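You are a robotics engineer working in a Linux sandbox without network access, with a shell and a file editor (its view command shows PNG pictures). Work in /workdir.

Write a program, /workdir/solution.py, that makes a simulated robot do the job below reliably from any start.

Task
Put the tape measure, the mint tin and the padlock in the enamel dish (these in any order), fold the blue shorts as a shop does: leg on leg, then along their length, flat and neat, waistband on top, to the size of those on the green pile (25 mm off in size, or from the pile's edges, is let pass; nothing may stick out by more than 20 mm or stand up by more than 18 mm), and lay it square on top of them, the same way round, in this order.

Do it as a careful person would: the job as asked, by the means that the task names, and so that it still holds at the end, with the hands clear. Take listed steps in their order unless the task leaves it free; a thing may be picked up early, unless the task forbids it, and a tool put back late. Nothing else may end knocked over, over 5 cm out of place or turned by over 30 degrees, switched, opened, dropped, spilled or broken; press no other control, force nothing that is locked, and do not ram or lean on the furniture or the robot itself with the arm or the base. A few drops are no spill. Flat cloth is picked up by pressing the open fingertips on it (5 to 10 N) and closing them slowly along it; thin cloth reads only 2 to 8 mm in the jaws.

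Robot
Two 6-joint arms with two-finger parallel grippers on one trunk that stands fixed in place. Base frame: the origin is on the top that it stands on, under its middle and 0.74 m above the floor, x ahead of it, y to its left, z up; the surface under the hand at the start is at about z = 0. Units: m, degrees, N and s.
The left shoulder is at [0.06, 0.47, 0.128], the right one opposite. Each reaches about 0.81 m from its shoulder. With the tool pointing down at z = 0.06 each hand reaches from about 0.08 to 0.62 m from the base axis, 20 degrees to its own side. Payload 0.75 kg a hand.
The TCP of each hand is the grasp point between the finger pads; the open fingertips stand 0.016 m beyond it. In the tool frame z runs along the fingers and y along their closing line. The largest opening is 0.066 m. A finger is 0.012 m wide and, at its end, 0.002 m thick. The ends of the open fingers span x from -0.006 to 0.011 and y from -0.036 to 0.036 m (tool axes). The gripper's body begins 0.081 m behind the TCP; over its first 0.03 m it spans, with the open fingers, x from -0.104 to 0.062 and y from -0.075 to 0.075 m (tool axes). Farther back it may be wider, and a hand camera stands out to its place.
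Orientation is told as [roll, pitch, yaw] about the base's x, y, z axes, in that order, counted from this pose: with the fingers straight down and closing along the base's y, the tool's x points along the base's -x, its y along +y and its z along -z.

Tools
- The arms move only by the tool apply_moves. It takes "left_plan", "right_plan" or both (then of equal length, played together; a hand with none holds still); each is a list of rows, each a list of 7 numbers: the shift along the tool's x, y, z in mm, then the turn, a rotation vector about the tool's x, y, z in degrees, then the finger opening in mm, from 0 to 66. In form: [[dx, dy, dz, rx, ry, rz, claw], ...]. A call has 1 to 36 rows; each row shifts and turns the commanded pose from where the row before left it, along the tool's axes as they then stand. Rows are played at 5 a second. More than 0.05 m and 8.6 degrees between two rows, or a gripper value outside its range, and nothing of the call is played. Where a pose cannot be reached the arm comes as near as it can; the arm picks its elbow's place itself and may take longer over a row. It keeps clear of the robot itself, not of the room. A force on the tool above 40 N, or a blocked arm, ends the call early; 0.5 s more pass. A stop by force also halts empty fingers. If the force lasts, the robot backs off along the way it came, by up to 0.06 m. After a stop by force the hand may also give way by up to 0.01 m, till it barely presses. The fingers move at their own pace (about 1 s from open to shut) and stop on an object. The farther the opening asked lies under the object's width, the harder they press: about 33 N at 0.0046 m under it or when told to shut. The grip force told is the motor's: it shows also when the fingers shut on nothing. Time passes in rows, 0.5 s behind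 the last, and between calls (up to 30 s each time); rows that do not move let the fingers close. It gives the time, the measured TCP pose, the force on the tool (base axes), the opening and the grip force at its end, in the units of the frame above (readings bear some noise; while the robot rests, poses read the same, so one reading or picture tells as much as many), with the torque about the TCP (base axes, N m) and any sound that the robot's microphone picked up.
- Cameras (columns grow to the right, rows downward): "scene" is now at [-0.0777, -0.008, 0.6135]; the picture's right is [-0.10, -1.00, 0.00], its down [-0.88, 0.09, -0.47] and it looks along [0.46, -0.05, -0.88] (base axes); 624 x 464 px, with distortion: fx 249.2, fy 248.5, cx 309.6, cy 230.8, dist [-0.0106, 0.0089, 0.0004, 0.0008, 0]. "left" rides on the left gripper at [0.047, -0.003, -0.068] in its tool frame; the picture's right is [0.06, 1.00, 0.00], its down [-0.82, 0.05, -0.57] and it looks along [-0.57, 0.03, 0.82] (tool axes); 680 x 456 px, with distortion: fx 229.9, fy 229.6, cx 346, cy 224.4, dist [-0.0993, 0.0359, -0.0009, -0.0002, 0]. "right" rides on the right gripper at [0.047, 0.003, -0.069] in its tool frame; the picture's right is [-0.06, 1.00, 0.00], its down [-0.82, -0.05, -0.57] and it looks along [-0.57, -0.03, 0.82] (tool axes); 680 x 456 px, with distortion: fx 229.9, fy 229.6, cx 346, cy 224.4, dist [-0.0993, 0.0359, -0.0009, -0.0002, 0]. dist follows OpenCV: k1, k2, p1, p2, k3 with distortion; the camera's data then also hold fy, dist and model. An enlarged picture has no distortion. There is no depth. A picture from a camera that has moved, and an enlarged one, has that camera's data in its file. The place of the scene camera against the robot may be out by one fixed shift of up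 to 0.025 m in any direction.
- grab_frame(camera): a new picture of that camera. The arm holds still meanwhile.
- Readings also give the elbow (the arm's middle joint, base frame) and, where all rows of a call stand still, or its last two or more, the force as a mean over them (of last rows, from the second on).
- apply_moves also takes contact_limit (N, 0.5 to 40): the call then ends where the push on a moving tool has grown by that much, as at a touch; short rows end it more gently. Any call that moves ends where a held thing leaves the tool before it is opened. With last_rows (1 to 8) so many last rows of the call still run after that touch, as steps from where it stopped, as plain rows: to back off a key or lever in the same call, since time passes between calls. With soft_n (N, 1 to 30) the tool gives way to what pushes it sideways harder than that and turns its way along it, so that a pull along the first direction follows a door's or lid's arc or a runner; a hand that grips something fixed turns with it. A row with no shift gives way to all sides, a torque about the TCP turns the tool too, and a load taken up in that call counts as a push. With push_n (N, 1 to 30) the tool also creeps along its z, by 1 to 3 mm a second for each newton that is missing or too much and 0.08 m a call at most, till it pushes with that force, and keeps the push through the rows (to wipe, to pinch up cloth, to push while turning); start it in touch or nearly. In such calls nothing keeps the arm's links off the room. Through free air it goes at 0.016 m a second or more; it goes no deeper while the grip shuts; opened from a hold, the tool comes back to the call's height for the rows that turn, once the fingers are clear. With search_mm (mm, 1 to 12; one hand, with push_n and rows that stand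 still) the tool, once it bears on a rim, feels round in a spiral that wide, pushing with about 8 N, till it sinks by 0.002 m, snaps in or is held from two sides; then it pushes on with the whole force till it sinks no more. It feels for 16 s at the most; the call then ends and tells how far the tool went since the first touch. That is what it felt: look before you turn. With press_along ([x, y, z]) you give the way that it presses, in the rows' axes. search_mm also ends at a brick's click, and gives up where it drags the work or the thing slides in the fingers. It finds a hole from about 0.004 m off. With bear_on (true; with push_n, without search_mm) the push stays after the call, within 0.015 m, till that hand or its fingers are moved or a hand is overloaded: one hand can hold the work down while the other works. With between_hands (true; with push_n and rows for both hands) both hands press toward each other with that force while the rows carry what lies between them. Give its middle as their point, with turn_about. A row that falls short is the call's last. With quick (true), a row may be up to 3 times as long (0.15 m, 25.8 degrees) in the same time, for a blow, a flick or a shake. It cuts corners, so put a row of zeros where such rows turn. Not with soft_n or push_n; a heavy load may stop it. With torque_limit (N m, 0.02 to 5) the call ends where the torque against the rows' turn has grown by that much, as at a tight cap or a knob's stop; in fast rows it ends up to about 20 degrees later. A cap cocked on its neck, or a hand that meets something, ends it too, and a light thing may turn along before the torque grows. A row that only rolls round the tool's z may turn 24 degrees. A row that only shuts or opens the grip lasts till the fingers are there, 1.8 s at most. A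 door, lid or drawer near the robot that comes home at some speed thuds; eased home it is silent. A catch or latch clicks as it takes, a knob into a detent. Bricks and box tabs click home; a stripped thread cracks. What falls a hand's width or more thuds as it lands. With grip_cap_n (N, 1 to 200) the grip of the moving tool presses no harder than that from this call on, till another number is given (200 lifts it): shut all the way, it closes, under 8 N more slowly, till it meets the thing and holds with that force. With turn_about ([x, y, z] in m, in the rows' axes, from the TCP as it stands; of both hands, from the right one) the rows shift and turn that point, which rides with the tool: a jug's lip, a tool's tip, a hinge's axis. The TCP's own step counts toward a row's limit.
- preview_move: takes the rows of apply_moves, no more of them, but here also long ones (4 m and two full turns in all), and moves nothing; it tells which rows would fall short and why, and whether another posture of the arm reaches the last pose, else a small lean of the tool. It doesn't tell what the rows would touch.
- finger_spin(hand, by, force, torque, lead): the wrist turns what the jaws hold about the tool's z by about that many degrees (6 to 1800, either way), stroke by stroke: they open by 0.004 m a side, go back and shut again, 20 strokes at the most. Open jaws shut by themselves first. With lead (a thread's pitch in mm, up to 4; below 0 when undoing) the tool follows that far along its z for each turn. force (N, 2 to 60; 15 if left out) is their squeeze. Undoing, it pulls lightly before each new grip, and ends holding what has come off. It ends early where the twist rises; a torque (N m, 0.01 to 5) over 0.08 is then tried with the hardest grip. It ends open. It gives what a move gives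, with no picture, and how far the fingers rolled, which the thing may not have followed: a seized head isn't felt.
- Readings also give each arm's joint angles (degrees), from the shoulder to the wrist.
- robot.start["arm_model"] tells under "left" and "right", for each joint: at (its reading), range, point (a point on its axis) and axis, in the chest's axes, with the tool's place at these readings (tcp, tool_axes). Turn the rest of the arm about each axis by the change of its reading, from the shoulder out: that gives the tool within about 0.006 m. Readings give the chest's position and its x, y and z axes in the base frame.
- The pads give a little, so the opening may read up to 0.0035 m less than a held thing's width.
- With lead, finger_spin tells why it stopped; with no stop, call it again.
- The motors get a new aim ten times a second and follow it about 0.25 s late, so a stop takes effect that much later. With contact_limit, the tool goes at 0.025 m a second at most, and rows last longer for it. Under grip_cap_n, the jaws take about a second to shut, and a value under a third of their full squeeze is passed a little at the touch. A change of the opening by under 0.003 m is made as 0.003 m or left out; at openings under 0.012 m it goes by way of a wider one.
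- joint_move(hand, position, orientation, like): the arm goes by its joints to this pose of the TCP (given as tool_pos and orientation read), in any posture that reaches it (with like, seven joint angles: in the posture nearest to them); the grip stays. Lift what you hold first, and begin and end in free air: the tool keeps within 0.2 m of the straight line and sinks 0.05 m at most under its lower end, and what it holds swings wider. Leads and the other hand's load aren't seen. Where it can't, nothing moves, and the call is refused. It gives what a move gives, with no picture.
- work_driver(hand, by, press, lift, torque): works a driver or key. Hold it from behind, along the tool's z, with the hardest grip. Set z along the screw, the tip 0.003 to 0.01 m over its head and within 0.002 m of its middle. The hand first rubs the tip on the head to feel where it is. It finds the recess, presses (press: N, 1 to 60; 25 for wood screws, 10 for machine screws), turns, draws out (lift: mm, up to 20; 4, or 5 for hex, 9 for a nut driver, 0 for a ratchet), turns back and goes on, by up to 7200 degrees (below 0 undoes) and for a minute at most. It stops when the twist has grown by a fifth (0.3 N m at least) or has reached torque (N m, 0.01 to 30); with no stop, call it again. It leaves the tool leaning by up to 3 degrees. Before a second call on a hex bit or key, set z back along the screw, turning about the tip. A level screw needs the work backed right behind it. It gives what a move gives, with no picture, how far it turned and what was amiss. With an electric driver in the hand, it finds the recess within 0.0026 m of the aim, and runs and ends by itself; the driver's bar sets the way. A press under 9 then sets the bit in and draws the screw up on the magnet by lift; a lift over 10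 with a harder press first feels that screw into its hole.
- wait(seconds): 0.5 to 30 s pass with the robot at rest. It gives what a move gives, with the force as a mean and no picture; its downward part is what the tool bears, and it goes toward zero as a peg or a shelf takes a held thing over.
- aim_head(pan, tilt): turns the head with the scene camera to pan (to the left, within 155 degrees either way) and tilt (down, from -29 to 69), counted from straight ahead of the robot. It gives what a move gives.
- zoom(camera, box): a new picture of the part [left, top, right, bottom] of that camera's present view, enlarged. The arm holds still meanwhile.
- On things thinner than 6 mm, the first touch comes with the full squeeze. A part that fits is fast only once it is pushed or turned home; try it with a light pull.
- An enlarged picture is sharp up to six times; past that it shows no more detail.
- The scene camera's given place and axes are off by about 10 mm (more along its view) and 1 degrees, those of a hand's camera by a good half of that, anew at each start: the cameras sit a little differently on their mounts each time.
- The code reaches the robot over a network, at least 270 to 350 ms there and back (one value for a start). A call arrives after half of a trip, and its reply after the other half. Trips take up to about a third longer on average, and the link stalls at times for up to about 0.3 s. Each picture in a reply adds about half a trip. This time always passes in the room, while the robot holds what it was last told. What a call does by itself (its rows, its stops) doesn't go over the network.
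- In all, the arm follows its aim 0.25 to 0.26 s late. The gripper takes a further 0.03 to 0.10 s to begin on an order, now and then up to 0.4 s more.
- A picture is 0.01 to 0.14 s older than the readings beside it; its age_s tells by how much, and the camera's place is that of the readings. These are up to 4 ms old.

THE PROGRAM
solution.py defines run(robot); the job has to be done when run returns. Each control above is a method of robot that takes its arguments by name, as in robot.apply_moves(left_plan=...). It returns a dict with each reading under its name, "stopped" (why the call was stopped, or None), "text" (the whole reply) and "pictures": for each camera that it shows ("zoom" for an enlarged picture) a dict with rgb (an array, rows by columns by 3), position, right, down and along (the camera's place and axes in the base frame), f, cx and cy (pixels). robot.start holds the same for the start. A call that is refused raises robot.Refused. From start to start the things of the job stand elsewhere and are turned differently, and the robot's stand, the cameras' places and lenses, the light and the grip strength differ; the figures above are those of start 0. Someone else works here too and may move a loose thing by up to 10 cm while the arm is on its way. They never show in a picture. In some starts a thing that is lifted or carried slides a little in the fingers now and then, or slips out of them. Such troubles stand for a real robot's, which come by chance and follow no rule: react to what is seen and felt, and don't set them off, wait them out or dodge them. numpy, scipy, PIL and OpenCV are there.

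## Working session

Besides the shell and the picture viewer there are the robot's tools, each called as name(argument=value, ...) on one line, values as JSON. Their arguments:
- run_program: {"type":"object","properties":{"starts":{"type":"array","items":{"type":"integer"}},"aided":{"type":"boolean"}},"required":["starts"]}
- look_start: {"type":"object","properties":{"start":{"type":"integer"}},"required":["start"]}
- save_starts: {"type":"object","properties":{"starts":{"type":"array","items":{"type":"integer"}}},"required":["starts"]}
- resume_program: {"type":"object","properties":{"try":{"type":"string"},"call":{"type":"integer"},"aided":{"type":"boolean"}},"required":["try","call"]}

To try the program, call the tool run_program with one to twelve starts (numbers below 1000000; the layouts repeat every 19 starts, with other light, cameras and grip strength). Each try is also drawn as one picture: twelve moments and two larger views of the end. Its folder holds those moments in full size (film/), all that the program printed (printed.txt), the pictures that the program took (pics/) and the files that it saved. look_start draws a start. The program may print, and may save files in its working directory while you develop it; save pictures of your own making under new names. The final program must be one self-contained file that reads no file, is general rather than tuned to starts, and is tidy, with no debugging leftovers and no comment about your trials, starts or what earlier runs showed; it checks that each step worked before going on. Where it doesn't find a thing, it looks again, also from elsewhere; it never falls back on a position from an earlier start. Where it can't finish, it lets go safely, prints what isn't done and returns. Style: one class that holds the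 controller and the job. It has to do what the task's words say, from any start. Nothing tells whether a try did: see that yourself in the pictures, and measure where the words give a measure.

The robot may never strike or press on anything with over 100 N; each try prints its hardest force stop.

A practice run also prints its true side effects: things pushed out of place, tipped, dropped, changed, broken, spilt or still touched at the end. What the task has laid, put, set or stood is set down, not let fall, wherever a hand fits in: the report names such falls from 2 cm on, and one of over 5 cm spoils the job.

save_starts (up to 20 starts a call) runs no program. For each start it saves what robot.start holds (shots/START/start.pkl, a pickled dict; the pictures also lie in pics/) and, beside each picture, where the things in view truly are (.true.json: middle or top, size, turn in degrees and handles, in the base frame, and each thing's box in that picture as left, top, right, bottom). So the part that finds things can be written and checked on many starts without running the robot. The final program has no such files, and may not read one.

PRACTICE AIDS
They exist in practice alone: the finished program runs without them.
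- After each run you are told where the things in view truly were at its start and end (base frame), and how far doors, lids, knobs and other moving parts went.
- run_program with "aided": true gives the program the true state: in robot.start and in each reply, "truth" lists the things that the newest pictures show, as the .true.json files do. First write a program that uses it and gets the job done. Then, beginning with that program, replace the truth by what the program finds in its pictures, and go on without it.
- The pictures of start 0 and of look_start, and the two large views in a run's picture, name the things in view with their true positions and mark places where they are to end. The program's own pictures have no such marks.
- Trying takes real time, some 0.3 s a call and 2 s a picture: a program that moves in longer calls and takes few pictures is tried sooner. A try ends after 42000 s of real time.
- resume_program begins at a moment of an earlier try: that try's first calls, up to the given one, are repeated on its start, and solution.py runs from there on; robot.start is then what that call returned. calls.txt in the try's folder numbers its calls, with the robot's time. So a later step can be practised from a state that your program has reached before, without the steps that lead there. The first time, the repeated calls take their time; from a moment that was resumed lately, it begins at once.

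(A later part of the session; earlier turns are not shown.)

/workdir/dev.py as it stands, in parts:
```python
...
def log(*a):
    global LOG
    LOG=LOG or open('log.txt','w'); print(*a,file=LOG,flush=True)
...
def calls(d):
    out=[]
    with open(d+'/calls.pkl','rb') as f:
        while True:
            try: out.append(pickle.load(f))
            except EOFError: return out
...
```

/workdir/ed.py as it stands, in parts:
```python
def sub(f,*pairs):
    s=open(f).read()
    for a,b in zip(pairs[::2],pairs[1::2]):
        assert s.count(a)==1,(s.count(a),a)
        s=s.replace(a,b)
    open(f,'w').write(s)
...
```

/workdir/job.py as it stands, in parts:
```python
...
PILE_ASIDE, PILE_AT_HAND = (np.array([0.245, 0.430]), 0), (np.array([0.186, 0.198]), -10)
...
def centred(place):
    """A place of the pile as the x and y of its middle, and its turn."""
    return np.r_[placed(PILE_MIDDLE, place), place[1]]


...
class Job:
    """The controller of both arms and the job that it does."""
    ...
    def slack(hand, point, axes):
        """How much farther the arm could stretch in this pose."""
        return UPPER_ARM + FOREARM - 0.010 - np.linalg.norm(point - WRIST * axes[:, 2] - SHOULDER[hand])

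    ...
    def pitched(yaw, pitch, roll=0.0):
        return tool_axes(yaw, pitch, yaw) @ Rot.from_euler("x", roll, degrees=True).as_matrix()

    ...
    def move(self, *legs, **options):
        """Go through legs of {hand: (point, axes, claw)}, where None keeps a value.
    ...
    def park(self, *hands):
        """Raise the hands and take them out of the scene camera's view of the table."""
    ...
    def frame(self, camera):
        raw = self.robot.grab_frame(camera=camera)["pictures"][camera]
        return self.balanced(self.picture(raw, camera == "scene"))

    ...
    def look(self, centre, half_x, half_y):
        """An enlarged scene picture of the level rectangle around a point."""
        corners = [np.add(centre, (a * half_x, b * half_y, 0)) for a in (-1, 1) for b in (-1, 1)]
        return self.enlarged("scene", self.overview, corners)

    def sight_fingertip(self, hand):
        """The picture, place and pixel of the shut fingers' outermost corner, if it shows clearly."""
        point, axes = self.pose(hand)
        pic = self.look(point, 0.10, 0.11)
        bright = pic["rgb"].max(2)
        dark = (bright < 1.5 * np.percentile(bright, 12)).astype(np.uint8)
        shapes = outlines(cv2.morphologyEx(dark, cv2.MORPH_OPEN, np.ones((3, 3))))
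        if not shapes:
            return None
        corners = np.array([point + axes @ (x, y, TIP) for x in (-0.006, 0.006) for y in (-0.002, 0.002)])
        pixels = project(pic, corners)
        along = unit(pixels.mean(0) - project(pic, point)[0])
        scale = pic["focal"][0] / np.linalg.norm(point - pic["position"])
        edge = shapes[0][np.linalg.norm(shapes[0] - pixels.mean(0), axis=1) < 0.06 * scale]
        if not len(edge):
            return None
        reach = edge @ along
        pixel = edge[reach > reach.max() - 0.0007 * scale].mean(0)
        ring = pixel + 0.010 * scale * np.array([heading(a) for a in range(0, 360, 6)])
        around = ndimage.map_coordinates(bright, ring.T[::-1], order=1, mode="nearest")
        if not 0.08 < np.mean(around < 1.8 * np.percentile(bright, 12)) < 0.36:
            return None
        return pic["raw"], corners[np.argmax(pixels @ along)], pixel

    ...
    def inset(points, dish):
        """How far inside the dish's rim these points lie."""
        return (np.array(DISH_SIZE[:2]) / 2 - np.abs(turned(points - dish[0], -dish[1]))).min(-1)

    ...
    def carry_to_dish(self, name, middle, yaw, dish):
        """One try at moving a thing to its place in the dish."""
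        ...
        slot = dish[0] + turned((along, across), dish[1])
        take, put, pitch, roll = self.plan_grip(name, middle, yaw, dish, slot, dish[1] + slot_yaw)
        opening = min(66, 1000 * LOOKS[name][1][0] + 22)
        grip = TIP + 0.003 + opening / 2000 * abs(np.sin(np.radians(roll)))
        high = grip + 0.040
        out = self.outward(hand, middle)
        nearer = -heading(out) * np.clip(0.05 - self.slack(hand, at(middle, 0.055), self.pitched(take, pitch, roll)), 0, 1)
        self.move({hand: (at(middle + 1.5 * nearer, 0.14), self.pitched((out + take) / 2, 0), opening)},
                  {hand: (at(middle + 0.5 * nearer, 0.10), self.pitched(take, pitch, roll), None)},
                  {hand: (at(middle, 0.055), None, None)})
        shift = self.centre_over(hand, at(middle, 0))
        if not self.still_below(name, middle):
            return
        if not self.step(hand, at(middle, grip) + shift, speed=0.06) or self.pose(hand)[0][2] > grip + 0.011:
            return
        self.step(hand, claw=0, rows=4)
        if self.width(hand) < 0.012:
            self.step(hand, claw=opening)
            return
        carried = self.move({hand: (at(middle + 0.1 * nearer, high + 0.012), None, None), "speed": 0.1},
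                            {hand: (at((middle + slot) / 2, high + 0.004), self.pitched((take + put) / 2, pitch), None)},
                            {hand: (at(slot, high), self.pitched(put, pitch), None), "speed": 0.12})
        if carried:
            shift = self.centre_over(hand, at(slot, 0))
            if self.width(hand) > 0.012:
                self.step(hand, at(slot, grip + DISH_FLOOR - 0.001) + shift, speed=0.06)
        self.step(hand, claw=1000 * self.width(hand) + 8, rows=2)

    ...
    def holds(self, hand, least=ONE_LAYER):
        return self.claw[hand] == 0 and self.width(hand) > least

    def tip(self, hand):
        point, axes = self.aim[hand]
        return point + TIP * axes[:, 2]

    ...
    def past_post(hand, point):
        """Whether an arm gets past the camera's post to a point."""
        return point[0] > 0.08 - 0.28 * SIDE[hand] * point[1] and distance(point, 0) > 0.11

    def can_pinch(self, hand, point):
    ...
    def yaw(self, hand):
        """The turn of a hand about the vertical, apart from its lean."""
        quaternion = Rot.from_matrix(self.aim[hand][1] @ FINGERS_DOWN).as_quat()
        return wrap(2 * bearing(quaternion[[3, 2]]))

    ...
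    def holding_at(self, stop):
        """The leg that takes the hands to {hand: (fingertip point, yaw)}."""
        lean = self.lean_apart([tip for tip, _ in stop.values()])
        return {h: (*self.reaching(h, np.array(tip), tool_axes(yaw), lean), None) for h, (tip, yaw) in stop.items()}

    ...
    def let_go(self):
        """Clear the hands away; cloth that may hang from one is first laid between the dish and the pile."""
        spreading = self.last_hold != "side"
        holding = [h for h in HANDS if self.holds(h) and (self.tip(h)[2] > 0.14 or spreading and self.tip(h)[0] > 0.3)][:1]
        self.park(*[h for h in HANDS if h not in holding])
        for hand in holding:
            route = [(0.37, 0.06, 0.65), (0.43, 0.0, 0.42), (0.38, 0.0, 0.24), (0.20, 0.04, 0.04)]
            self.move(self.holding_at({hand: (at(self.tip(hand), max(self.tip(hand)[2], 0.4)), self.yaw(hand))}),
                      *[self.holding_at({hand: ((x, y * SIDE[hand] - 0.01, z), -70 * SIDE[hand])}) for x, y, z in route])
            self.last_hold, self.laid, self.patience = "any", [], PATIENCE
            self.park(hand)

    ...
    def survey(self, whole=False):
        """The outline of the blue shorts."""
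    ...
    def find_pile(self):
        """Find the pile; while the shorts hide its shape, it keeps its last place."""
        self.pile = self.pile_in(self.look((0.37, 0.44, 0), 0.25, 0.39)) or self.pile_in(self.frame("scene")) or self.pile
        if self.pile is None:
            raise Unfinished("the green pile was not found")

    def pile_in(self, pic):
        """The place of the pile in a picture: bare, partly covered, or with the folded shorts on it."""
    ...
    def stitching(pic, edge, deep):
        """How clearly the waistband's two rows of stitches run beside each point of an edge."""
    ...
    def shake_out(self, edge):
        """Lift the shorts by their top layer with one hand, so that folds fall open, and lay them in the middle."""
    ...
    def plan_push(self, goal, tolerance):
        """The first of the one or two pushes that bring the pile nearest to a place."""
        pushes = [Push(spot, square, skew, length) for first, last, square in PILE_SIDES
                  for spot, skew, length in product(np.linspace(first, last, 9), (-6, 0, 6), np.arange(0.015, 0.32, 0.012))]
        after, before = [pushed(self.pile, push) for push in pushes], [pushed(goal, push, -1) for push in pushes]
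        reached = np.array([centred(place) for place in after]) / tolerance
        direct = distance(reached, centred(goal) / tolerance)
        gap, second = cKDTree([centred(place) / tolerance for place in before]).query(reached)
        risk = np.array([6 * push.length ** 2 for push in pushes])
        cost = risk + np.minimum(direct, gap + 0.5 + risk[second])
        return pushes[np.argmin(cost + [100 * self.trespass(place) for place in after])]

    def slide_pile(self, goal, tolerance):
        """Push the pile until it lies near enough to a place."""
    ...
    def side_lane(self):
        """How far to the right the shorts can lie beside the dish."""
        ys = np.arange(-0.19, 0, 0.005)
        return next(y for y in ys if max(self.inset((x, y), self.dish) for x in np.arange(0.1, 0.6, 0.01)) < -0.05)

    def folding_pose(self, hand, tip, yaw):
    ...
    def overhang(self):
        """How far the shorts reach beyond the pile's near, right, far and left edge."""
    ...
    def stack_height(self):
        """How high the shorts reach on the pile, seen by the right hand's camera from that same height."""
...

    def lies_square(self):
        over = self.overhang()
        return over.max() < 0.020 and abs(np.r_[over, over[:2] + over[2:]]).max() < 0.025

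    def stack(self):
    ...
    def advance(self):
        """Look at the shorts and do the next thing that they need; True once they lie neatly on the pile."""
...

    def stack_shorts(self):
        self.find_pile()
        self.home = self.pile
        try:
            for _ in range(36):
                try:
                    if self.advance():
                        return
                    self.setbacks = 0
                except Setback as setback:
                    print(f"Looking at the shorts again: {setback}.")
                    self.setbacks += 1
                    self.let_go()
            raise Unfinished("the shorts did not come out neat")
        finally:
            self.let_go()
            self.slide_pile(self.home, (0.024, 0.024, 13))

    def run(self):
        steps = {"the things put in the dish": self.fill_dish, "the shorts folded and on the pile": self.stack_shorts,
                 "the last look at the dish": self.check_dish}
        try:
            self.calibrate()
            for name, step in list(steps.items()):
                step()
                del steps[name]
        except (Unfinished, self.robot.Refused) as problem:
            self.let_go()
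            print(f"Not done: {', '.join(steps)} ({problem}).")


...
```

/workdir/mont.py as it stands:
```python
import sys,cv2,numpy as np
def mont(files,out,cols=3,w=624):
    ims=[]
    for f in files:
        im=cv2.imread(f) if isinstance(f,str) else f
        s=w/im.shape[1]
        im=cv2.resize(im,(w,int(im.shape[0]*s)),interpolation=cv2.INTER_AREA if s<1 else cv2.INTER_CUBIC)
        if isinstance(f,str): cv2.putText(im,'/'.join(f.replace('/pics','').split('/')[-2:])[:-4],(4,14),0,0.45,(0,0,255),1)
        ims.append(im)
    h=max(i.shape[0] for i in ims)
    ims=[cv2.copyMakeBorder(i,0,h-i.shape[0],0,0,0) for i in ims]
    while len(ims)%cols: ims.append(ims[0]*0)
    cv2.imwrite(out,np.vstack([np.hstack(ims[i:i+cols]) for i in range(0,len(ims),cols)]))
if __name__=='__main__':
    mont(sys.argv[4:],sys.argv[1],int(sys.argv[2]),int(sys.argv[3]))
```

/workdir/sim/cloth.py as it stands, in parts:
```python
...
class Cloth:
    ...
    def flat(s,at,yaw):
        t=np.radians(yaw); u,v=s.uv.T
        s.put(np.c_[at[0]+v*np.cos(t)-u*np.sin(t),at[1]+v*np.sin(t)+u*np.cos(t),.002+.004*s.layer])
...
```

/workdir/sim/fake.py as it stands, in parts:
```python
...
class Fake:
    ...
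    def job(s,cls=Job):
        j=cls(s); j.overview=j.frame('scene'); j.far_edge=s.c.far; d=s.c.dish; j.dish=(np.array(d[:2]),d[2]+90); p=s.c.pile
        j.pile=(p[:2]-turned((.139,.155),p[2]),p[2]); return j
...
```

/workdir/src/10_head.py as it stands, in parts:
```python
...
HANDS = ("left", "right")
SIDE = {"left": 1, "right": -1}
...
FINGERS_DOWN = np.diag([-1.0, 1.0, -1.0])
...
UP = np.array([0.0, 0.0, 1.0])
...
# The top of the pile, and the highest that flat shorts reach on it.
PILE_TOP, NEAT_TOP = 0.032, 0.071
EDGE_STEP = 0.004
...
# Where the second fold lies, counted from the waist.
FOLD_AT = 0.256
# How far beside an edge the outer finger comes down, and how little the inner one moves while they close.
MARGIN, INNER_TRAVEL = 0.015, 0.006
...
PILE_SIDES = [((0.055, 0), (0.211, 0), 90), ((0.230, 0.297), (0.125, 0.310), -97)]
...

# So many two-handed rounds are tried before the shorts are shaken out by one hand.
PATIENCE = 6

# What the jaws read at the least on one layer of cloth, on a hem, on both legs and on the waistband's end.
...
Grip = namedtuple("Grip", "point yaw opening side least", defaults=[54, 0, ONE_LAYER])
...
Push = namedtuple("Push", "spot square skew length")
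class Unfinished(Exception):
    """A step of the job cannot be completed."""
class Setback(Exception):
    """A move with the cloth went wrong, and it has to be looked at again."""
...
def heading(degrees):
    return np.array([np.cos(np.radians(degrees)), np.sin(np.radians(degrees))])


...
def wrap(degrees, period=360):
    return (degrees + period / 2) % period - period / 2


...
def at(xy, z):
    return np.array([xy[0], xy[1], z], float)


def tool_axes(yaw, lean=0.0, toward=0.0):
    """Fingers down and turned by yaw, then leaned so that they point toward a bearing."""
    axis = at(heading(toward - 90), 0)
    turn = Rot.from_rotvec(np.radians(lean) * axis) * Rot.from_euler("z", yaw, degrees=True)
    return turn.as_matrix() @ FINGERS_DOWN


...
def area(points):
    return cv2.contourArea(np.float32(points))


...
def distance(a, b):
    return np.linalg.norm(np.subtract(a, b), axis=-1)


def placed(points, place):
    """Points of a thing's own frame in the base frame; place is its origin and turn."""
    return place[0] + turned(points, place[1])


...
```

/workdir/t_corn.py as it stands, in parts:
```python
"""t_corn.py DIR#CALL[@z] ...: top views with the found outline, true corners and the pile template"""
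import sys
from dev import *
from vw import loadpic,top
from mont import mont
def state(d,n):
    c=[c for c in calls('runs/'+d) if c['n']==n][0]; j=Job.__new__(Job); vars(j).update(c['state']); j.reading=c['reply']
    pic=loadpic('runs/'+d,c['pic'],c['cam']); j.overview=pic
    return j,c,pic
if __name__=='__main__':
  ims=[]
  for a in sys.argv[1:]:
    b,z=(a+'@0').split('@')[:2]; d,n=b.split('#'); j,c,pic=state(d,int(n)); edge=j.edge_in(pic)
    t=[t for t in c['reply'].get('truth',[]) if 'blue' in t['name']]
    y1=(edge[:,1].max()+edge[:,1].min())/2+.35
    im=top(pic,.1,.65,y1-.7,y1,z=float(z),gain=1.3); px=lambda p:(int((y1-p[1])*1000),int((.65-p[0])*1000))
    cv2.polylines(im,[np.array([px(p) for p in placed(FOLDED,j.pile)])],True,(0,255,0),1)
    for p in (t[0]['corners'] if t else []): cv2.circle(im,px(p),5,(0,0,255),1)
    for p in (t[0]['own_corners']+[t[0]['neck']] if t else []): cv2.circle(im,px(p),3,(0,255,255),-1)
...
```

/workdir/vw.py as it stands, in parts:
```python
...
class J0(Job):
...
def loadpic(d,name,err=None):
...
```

View /workdir/v/a.png

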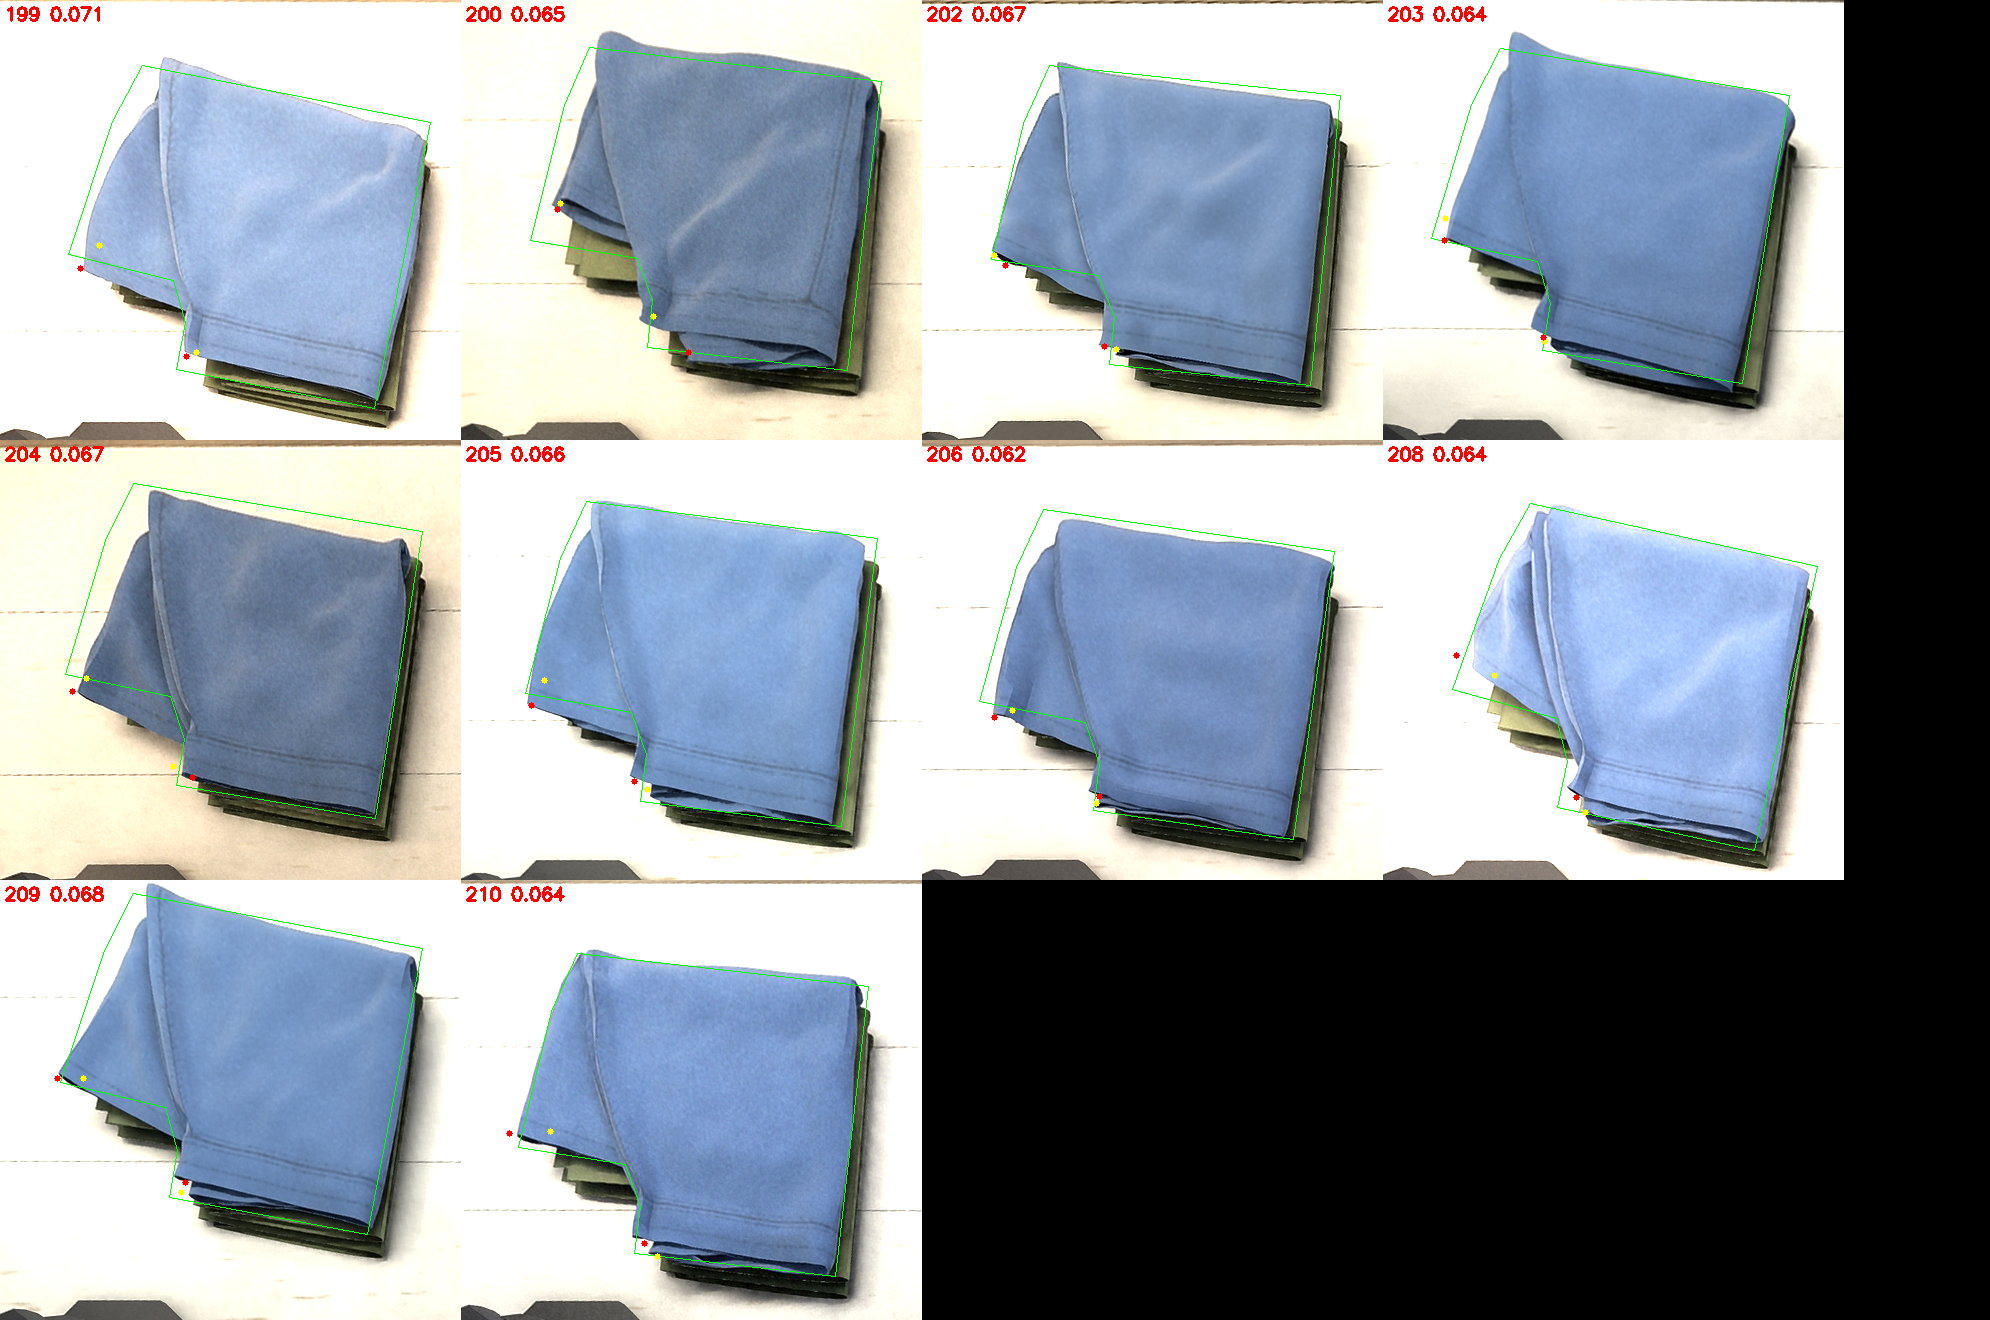

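```bash
cd /workdir; export OMP_NUM_THREADS=1; cat > t_home.py <<'EOF'
import sys,glob
from t_corn import *
from vw import J0
for d in sorted(sum([glob.glob(f'runs/{a}_*') for a in sys.argv[1:]],[])):
    L=open(d+'/log.txt').read()
    if '== accepted True' not in L: continue
    import re; n=int(re.findall(r'#(\d+) find_pile',L)[-1]); c=[c for c in calls(d) if c['n']==n][0]
    j=J0(c['cam']); vars(j).update(c['state']); pic=loadpic(d,c['pic'],c['cam']); j.pile=j.pile_in(pic) or j.pile
    j.look=lambda *a:pic; print(d[14:],(1000*j.overhang()).round(),centred(j.pile).round(2))
EOF
python3 t_home.py 041 044; awk 'length>120{print FILENAME": "FNR": "length}' src/*.py; python3 -m pyflakes job.py 2>&1 | head; python3 - <<'EOF'
import re
s=open('job.py').read()
for n in set(re.findall(r'def (\w+)',s))|set(re.findall(r'\b([A-Z][A-Z_]+)\b',s))|set(re.findall(r'self\.(\w+) =',s)):
    if len(re.findall(r'\b'+n+r'\b',s))<2: print('unused',n)
EOF
```

```text
188 [ -5.  -5.   4. -11.] [ 0.33  0.45 11.51]
190 [ 9. -2.  3. -5.] [0.42 0.49 8.1 ]
191 [ 9. -3.  5. -9.] [ 0.33  0.44 13.91]
192 [-3. 17. -1. -5.] [ 0.36  0.46 -1.74]
193 [-14.  -7.   2. -20.] [0.35 0.53 7.84]
194 [-11.  -8.   4.  -7.] [  0.4    0.55 -13.25]
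195 [-1. -1.  6. -8.] [0.34 0.6  5.42]
198 [  1.  -6.   0. -15.] [  0.36   0.54 -16.28]
200 [  8.  -2.  13. -15.] [  0.37   0.43 -24.65]
202 [-5. -9.  2. -1.] [ 0.33  0.46 14.44]
204 [-12.  -4.   1. -13.] [ 0.35  0.53 -1.17]
205 [ -4. -10.   7.  -5.] [ 0.32  0.43 11.37]
206 [ -9.  -8.   3. -10.] [  0.35   0.52 -11.31]
208 [  6.   3.   1. -10.] [0.33 0.43 8.43]
209 [-2. 10. 12. -3.] [0.43 0.5  6.44]
210 [ 3. -1.  8. -0.] [0.35 0.45 6.61]
src/30_things.py: 123: 123
src/30_things.py: 137: 121
src/40_cloth.py: 38: 122
src/40_cloth.py: 44: 123
src/40_cloth.py: 91: 122
src/40_cloth.py: 99: 123
src/40_cloth.py: 150: 123
src/40_cloth.py: 155: 121
src/40_cloth.py: 190: 122
src/40_cloth.py: 280: 122
src/40_cloth.py: 331: 124
src/40_cloth.py: 546: 124
src/40_cloth.py: 624: 122
python3.13: No module named pyflakes
unused MORPH_CLOSE
unused __init__
unused ZY
unused RETR_EXTERNAL
unused INTER_LINEAR
unused CHAIN_APPROX_NONE
unused BORDER_REPLICATE
unused OTHER
```

```bash
cd /workdir; export OMP_NUM_THREADS=1; ls -d src_*; diff -q src src_044 2>&1 | head -3; grep -n 'allowance\|top_mark\|OTHER' src/*.py; for f in src/30_things.py src/40_cloth.py; do awk -v f=$f 'length>120{print f":"FNR": "$0}' $f; done
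```

```text
src_011
src_015
src_024
src_029
src_032
src_033
src_034
src_035
src_036
src_037
src_039
src_040
src_041
diff: src_044: No such file or directory
src/10_head.py:14:OTHER = {"left": "right", "right": "left"}
src/20_ctrl.py:22:        self.top_mark = NEAT_TOP
src/40_cloth.py:667:            if self.stack_height() < self.top_mark:
src/40_cloth.py:669:        self.top_mark += 0.002
src/30_things.py:123:         nearer = -heading(out) * np.clip(0.05 - self.slack(hand, at(middle, 0.055), self.pitched(take, pitch, roll)), 0, 1)
src/30_things.py:137:                             {hand: (at((middle + slot) / 2, high + 0.004), self.pitched((take + put) / 2, pitch), None)},
src/40_cloth.py:38:         return max(0, 40 * (0.002 - self.slack(hand, point, axes)), 0.3 - bend * np.cos(twist), bend - 2.05, sidelong - 1)
src/40_cloth.py:44:         turns = [tool_axes(0, a, out) @ FINGERS_DOWN @ axes for a in sorted(range(0, 126, 3), key=lambda a: abs(a - lean))]
src/40_cloth.py:91:         return Grip(point + (opening / 2 - MARGIN) * heading(deep), yaw, 1000 * opening, np.sign(wrap(deep - yaw)), least)
src/40_cloth.py:99:         above = {h: (point + 0.05 * UP - 0.034 * axes[:, 2], axes, grips[h].opening) for h, (point, axes) in poses.items()}
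src/40_cloth.py:150:         holding = [h for h in HANDS if self.holds(h) and (self.tip(h)[2] > 0.14 or spreading and self.tip(h)[0] > 0.3)][:1]
src/40_cloth.py:155:                       *[self.holding_at({hand: ((x, y * SIDE[hand] - 0.01, z), -70 * SIDE[hand])}) for x, y, z in route])
src/40_cloth.py:190:         self.pile = self.pile_in(self.look((0.37, 0.44, 0), 0.25, 0.39)) or self.pile_in(self.frame("scene")) or self.pile
src/40_cloth.py:280:         return max(np.median(self.stitching(pic, middle + short * deep, deep)) for short in np.arange(0.014, 0.05, 0.008))
src/40_cloth.py:331:                                       "right": (at(middle - half * heading(line), z), line)}) for middle, z, line in route])
src/40_cloth.py:546:                   for spot, skew, length in product(np.linspace(first, last, 9), (-6, 0, 6), np.arange(0.015, 0.32, 0.012))]
src/40_cloth.py:624:         side, heights = placed(np.outer(np.arange(-0.09, 0.37, 0.004), (1, 0)), self.pile), np.arange(-0.05, 0.13, 0.0005)
```

```bash
cd /workdir; export OMP_NUM_THREADS=1; cp -r src src_044; cat > e45.py <<'EOF'
from ed import *
H,C,T,K='src/10_head.py','src/20_ctrl.py','src/30_things.py','src/40_cloth.py'
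sub(H,'OTHER = {"left": "right", "right": "left"}\n','','FOLD_AT = 0.256','FOLD_AT = 0.253','NEAT_TOP = 0.032, 0.071','NEAT_TOP = 0.032, 0.070')
sub(C,'self.top_mark = NEAT_TOP','self.allowance = 0.0')
sub(T,'''        nearer = -heading(out) * np.clip(0.05 - self.slack(hand, at(middle, 0.055), self.pitched(take, pitch, roll)), 0, 1)
''','''        taking = self.pitched(take, pitch, roll)
        nearer = -heading(out) * max(0.05 - self.slack(hand, at(middle, 0.055), taking), 0)
''','(at(middle + 0.5 * nearer, 0.10), self.pitched(take, pitch, roll), None)','(at(middle + 0.5 * nearer, 0.10), taking, None)',
'''        carried = self.move({hand: (at(middle + 0.1 * nearer, high + 0.012), None, None), "speed": 0.1},
                            {hand: (at((middle + slot) / 2, high + 0.004), self.pitched((take + put) / 2, pitch), None)},
                            {hand: (at(slot, high), self.pitched(put, pitch), None), "speed": 0.12})
        if carried:
''','''        if self.move({hand: (at(middle + 0.1 * nearer, high + 0.012), None, None), "speed": 0.1},
                     {hand: (at((middle + slot) / 2, high + 0.004), self.pitched((take + put) / 2, pitch), None)},
                     {hand: (at(slot, high), self.pitched(put, pitch), None), "speed": 0.12}):
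''')
sub(K,
'''        return point[0] > 0.08 - 0.28 * SIDE[hand] * point[1] and distance(point, 0) > 0.11
''','''        across = -SIDE[hand] * point[1]
        return point[0] > max(0.08 + 0.28 * across, 0.03 + 0.7 * across) and distance(point, 0) > 0.11
''',
'''        return max(0, 40 * (0.002 - self.slack(hand, point, axes)), 0.3 - bend * np.cos(twist), bend - 2.05, sidelong - 1)
''','''        stretched = 40 * (0.002 - self.slack(hand, point, axes))
        return max(0, stretched, 0.3 - bend * np.cos(twist), bend - 2.05, sidelong - 1)
''',
'''        turns = [tool_axes(0, a, out) @ FINGERS_DOWN @ axes for a in sorted(range(0, 126, 3), key=lambda a: abs(a - lean))]
''','''        leans = sorted(range(0, 126, 3), key=lambda a: abs(a - lean))
        turns = [tool_axes(0, a, out) @ FINGERS_DOWN @ axes for a in leans]
''',
'''        return Grip(point + (opening / 2 - MARGIN) * heading(deep), yaw, 1000 * opening, np.sign(wrap(deep - yaw)), least)
''','''        middle = point + (opening / 2 - MARGIN) * heading(deep)
        return Grip(middle, yaw, 1000 * opening, np.sign(wrap(deep - yaw)), least)
''',
'''        above = {h: (point + 0.05 * UP - 0.034 * axes[:, 2], axes, grips[h].opening) for h, (point, axes) in poses.items()}
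''','''        above = {h: (point + 0.05 * UP - 0.034 * axes[:, 2], axes, grips[h].opening)
                 for h, (point, axes) in poses.items()}
''',
'''        holding = [h for h in HANDS if self.holds(h) and (self.tip(h)[2] > 0.14 or spreading and self.tip(h)[0] > 0.3)][:1]
''','''        holding = [h for h in HANDS
                   if self.holds(h) and (self.tip(h)[2] > 0.14 or spreading and self.tip(h)[0] > 0.3)][:1]
''',
'''            self.move(self.holding_at({hand: (at(self.tip(hand), max(self.tip(hand)[2], 0.4)), self.yaw(hand))}),
                      *[self.holding_at({hand: ((x, y * SIDE[hand] - 0.01, z), -70 * SIDE[hand])}) for x, y, z in route])
''','''            stops = [(at(self.tip(hand), max(self.tip(hand)[2], 0.4)), self.yaw(hand))]
            stops += [((x, y * SIDE[hand] - 0.01, z), -70 * SIDE[hand]) for x, y, z in route]
            self.move(*[self.holding_at({hand: stop}) for stop in stops])
''',
'''        self.pile = self.pile_in(self.look((0.37, 0.44, 0), 0.25, 0.39)) or self.pile_in(self.frame("scene")) or self.pile
''','''        self.pile = (self.pile_in(self.look((0.37, 0.44, 0), 0.25, 0.39)) or self.pile_in(self.frame("scene"))
                     or self.pile)
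''',
'''        return max(np.median(self.stitching(pic, middle + short * deep, deep)) for short in np.arange(0.014, 0.05, 0.008))
''','''        return max(np.median(self.stitching(pic, middle + short * deep, deep))
                   for short in np.arange(0.014, 0.05, 0.008))
''',
'''z), line)}) for middle, z, line in route])
''','''z), line)})
                     for middle, z, line in route])
''',
'''        pushes = [Push(spot, square, skew, length) for first, last, square in PILE_SIDES
                  for spot, skew, length in product(np.linspace(first, last, 9), (-6, 0, 6), np.arange(0.015, 0.32, 0.012))]
''','''        lengths = np.arange(0.015, 0.32, 0.012)
        pushes = [Push(spot, square, skew, length) for first, last, square in PILE_SIDES
                  for spot, skew, length in product(np.linspace(first, last, 9), (-6, 0, 6), lengths)]
''',
'''        side, heights = placed(np.outer(np.arange(-0.09, 0.37, 0.004), (1, 0)), self.pile), np.arange(-0.05, 0.13, 0.0005)
''','''        side = placed(np.outer(np.arange(-0.09, 0.37, 0.004), (1, 0)), self.pile)
        heights = np.arange(-0.05, 0.13, 0.0005)
''',
'''        if not shapes:
            raise Setback("the shorts do not show on the pile")''','''        if not shapes or area(shapes[0]) < 500:
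            raise Setback("the shorts do not show on the pile")''',
'''        ys = np.arange(-0.19, 0, 0.005)
        return next(y for y in ys if max(self.inset((x, y), self.dish) for x in np.arange(0.1, 0.6, 0.01)) < -0.05)
''','''        xs, ys = np.arange(0.1, 0.6, 0.01), np.arange(-0.19, 0, 0.005)
        return next((y for y in ys if max(self.inset((x, y), self.dish) for x in xs) < -0.05), 0)
''',
'''    def lies_square(self):
        over = self.overhang()
        return over.max() < 0.020 and abs(np.r_[over, over[:2] + over[2:]]).max() < 0.025
''','''    def lies_square(self, leeway=0.0):
        """Whether the shorts keep to the pile's edges and size."""
        over = self.overhang()
        return over.max() < 0.020 + leeway and abs(np.r_[over, over[:2] + over[2:]]).max() < 0.025 + leeway
''',
'''            if self.stack_height() < self.top_mark:
                return
        self.top_mark += 0.002
''','''            excess = self.stack_height() - NEAT_TOP
            if excess < self.allowance:
                if excess > 0:
                    print(f"The shorts still seem to stand {1000 * excess:.0f} mm too high.")
                return
        self.allowance = 2 * self.allowance + 0.002
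''',
'''    def run(self):
        steps = {"the things put in the dish": self.fill_dish, "the shorts folded and on the pile": self.stack_shorts,
                 "the last look at the dish": self.check_dish}
''','''    def check_pile(self):
        if not self.lies_square(leeway=0.008):
            raise Unfinished("the shorts have shifted on the pile")

    def run(self):
        steps = {"the things put in the dish": self.fill_dish, "the shorts folded and on the pile": self.stack_shorts,
                 "the last look at the pile": self.check_pile, "the last look at the dish": self.check_dish}
''',
'except (Unfinished, self.robot.Refused) as problem:','except (Unfinished, Setback, self.robot.Refused) as problem:',
'for _ in range(36):\n                try:','for _ in range(ROUNDS):\n                try:',
'''    def stack_shorts(self):
''','''    def stack_shorts(self):
        """Work on the shorts until they lie neatly on the pile, and slide the pile back to where it stood."""
''')
sub(H,'''# So many two-handed rounds are tried before the shorts are shaken out by one hand.
PATIENCE = 6
''','''# So many two-handed rounds are tried before the shorts are shaken out by one hand, and so many steps in all.
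PATIENCE, ROUNDS = 6, 45
''')
EOF
python3 e45.py && sh build.sh; awk 'length>120' job.py; ls sim; sed -n 1,60p sim/p2.py
```

```text
cam.json
cloth.py
e1.py
e2.py
e3.py
f1.py
f2.py
fake.py
g1.py
g2.py
heaps
jit.py
lab.py
p1.py
p2.py
p3.py
packet.npy
s2_0.npy
s2_1.npy
s2_2.npy
s2_3.npy
s3_0.npy
s3_1.npy
s3_2.npy
s3_3.npy
s4_0.npy
s4_1.npy
s4_2.npy
s4_3.npy
s6_0.npy
s6_1.npy
s6_2.npy
s6_3.npy
smoke.py
t1.py
t2.py
t3.py
t4.py
t5.py
t6.py
t7.py
t8.py
u1.py
"""folding from flat with one forced re-landing, then a forced redo: p2.py LAYOUTS"""
from fake import *
from multiprocessing import Pool
import traceback,time
def run(k):
    r=Fake(k,k,soft=.3,sub=5,c=.013); j=r.job(); c=r.c; t0=time.time()
    c.flat((-.55,-.5),0); j.front_sign=lambda *a:1; f=j.overhang; seen=[]
    def over():
        o=f(); seen.append(o.round(3).tolist()); return o+(0,.02,0,0) if len(seen)==1 else o
    j.overhang=over
    try:
        j.find_pile(); j.home=j.pile; j.slide_pile(PILE_ASIDE,(.08,.02,12))
        c.flat((.112,.1),r.rng.uniform(-4,4))
        for n in range(5):
            try:
                if j.advance(): r.note('done')
            except Setback as e: r.note(str(e)); j.let_go()
            if n!=2: r.snap(f'{k} top {c.x[:,2].max():.3f} {j.last_hold}\nL{r.uv.get("left")}\nR{r.uv.get("right")}',.2)
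    except Exception: traceback.print_exc()
    print(k,round(r.t),round(time.time()-t0),r.notes,seen,flush=True)
    return (r.film+[r.film[0]*0]*4)[:4]
mont(sum(Pool(2).map(run,map(int,sys.argv[1:]),1),[]),'/workdir/v/a.png',4,400)
```

```bash
cd /workdir/sim; export OMP_NUM_THREADS=1; cat > p4.py <<'EOF'
"""crash test of the edited code"""
from fake import *
import traceback,time
k=3; r=Fake(k,k,soft=.3,sub=5,c=.013); j=r.job(); c=r.c; t0=time.time()
c.flat((-.55,-.5),0); j.front_sign=lambda *a:1
hs=iter([.075,.0705,.0705]); j.stack_height=lambda:next(hs); j.allowance=.002; sq=j.lies_square; j.lies_square=lambda *a,**k:(print('square',sq(*a,**k)),True)[1]
try:
    j.still_below=lambda *a:True; j.carry_to_dish('mint tin',np.array([.5,-.2]),30,j.dish); j.park('right')
    j.find_pile(); j.home=j.pile; j.slide_pile(PILE_ASIDE,(.08,.02,12))
    c.flat((.112,.1),0)
    for n in range(2):
        try: print(j.advance())
        except Setback as e: print(e); j.let_go()
    j.check_pile(); j.shake_out(j.survey()); print(j.last_hold)
except Exception: traceback.print_exc()
print(round(time.time()-t0),r.notes)
EOF
CONE=8 timeout 560 python3 p4.py 2>&1 | tail -20; cd ..; python3 t_h2.py 044 | tail -3; sed -n '/def carry_to_dish/,/def fill_dish/p' job.py
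```

```text
Traceback (most recent call last):
  File "/workdir/sim/p4.py", line 14, in <module>
    j.check_pile(); j.shake_out(j.survey()); print(j.last_hold)
    ~~~~~~~~~~~~^^
  File "/workdir/job.py", line 1373, in check_pile
    if not self.lies_square(leeway=0.008):
           ~~~~~~~~~~~~~~~~^^^^^^^^^^^^^^
  File "/workdir/sim/p4.py", line 6, in <lambda>
    hs=iter([.075,.0705,.0705]); j.stack_height=lambda:next(hs); j.allowance=.002; sq=j.lies_square; j.lies_square=lambda *a,**k:(print('square',sq(*a,**k)),True)[1]
                                                                                                                                                 ~~^^^^^^^^
  File "/workdir/job.py", line 1300, in lies_square
    over = self.overhang()
  File "/workdir/job.py", line 1269, in overhang
    raise Setback("the shorts are not on the pile")
job.Setback: the shorts are not on the pile
False
the shorts are not on the pile
236 ['20 left tip hits ground', '65 right body hits ground', '108 left tip hits ground', '130 taut', '134 taut', '138 taut', '143 taut', '148 taut', '152 taut', '157 taut', '161 taut', '166 taut', '170 taut']
044 208 true 0.064 seen 0.0658 u 0.15 cam 0.070
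044 209 true 0.068 seen 0.0706 u 0.26 cam 0.068
044 210 true 0.064 seen 0.0634 u 0.03 cam 0.069
    def carry_to_dish(self, name, middle, yaw, dish):
        """One try at moving a thing to its place in the dish."""
        hand = "right"
        along, across, slot_yaw = SLOTS[name]
        slot = dish[0] + turned((along, across), dish[1])
        take, put, pitch, roll = self.plan_grip(name, middle, yaw, dish, slot, dish[1] + slot_yaw)
        opening = min(66, 1000 * LOOKS[name][1][0] + 22)
        grip = TIP + 0.003 + opening / 2000 * abs(np.sin(np.radians(roll)))
        high = grip + 0.040
        out = self.outward(hand, middle)
        taking = self.pitched(take, pitch, roll)
        nearer = -heading(out) * max(0.05 - self.slack(hand, at(middle, 0.055), taking), 0)
        self.move({hand: (at(middle + 1.5 * nearer, 0.14), self.pitched((out + take) / 2, 0), opening)},
                  {hand: (at(middle + 0.5 * nearer, 0.10), taking, None)},
                  {hand: (at(middle, 0.055), None, None)})
        shift = self.centre_over(hand, at(middle, 0))
        if not self.still_below(name, middle):
            return
        if not self.step(hand, at(middle, grip) + shift, speed=0.06) or self.pose(hand)[0][2] > grip + 0.011:
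            return
        self.step(hand, claw=0, rows=4)
        if self.width(hand) < 0.012:
            self.step(hand, claw=opening)
            return
        if self.move({hand: (at(middle + 0.1 * nearer, high + 0.012), None, None), "speed": 0.1},
                     {hand: (at((middle + slot) / 2, high + 0.004), self.pitched((take + put) / 2, pitch), None)},
                     {hand: (at(slot, high), self.pitched(put, pitch), None), "speed": 0.12}):
            shift = self.centre_over(hand, at(slot, 0))
            if self.width(hand) > 0.012:
                self.step(hand, at(slot, grip + DISH_FLOOR - 0.001) + shift, speed=0.06)
        self.step(hand, claw=1000 * self.width(hand) + 8, rows=2)

    def fill_dish(self):
```

```bash
cd /workdir; export OMP_NUM_THREADS=1; mkdir -p /tmp/old && cat src_044/*.py > /tmp/old/job_old.py; python3 - <<'EOF'
import sys; sys.path.insert(0,'/tmp/old')
import numpy as np, job, job_old
class R: start={h+k:v for h in job.HANDS for k,v in {'_tool_pos':[.3,0,.3],'_orientation':[0,0,0],'_grip_width':.066}.items()}
a,b=job.Job(R),job_old.Job(R); g=np.random.default_rng(0); worst=0
for i in range(200):
    h=job.HANDS[i%2]; p=g.uniform((.1,-.4,0),(.7,.4,.5)); ax=job.tool_axes(g.uniform(-90,90),g.uniform(0,50),g.uniform(-180,180)); l=g.uniform(0,40)
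    for f,args in [('reaching',(h,p,ax,l)),('strain',(h,p,ax)),('edge_grip',(h,p[:2],l*5,.02,0))]:
        x,y=getattr(a,f)(*args),getattr(b,f)(*args)
        flat=lambda v:np.concatenate([np.ravel(u) for u in v]) if isinstance(v,tuple) else np.ravel(v)
        worst=max(worst,abs(flat(x)-flat(y)).max())
print('largest difference',worst)
EOF
cd sim; grep -n 'import job\|from job' fake.py; sed -e 's/^from fake import \*/import sys; sys.path.insert(0,"\/tmp\/old"); import job_old; sys.modules["job"]=job_old\nfrom fake import */' -e 's/j.check_pile(); //' p4.py > p5.py; CONE=8 timeout 500 python3 p5.py 2>&1 | tail -5
```

```text
largest difference 0
5:from job import *
    raise Unfinished("the blue shorts were not found")
job_old.Unfinished: the blue shorts were not found
False
the shorts are not on the pile
245 ['20 left tip hits ground', '65 right body hits ground', '108 left tip hits ground', '129 taut', '133 taut', '138 taut', '142 taut', '146 taut', '150 taut', '154 taut', '158 taut', '162 taut', '166 taut', '171 taut']
```

```bash
cd /workdir; cp job.py solution.py; cp -r src src_045; grep -n 'open(\|import ' solution.py
```

```text
2:from collections import namedtuple
3:from itertools import product
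5:import cv2
6:import numpy as np
7:from scipy import ndimage
8:from scipy.optimize import least_squares
9:from scipy.spatial import cKDTree
10:from scipy.spatial.transform import Rotation as Rot
```

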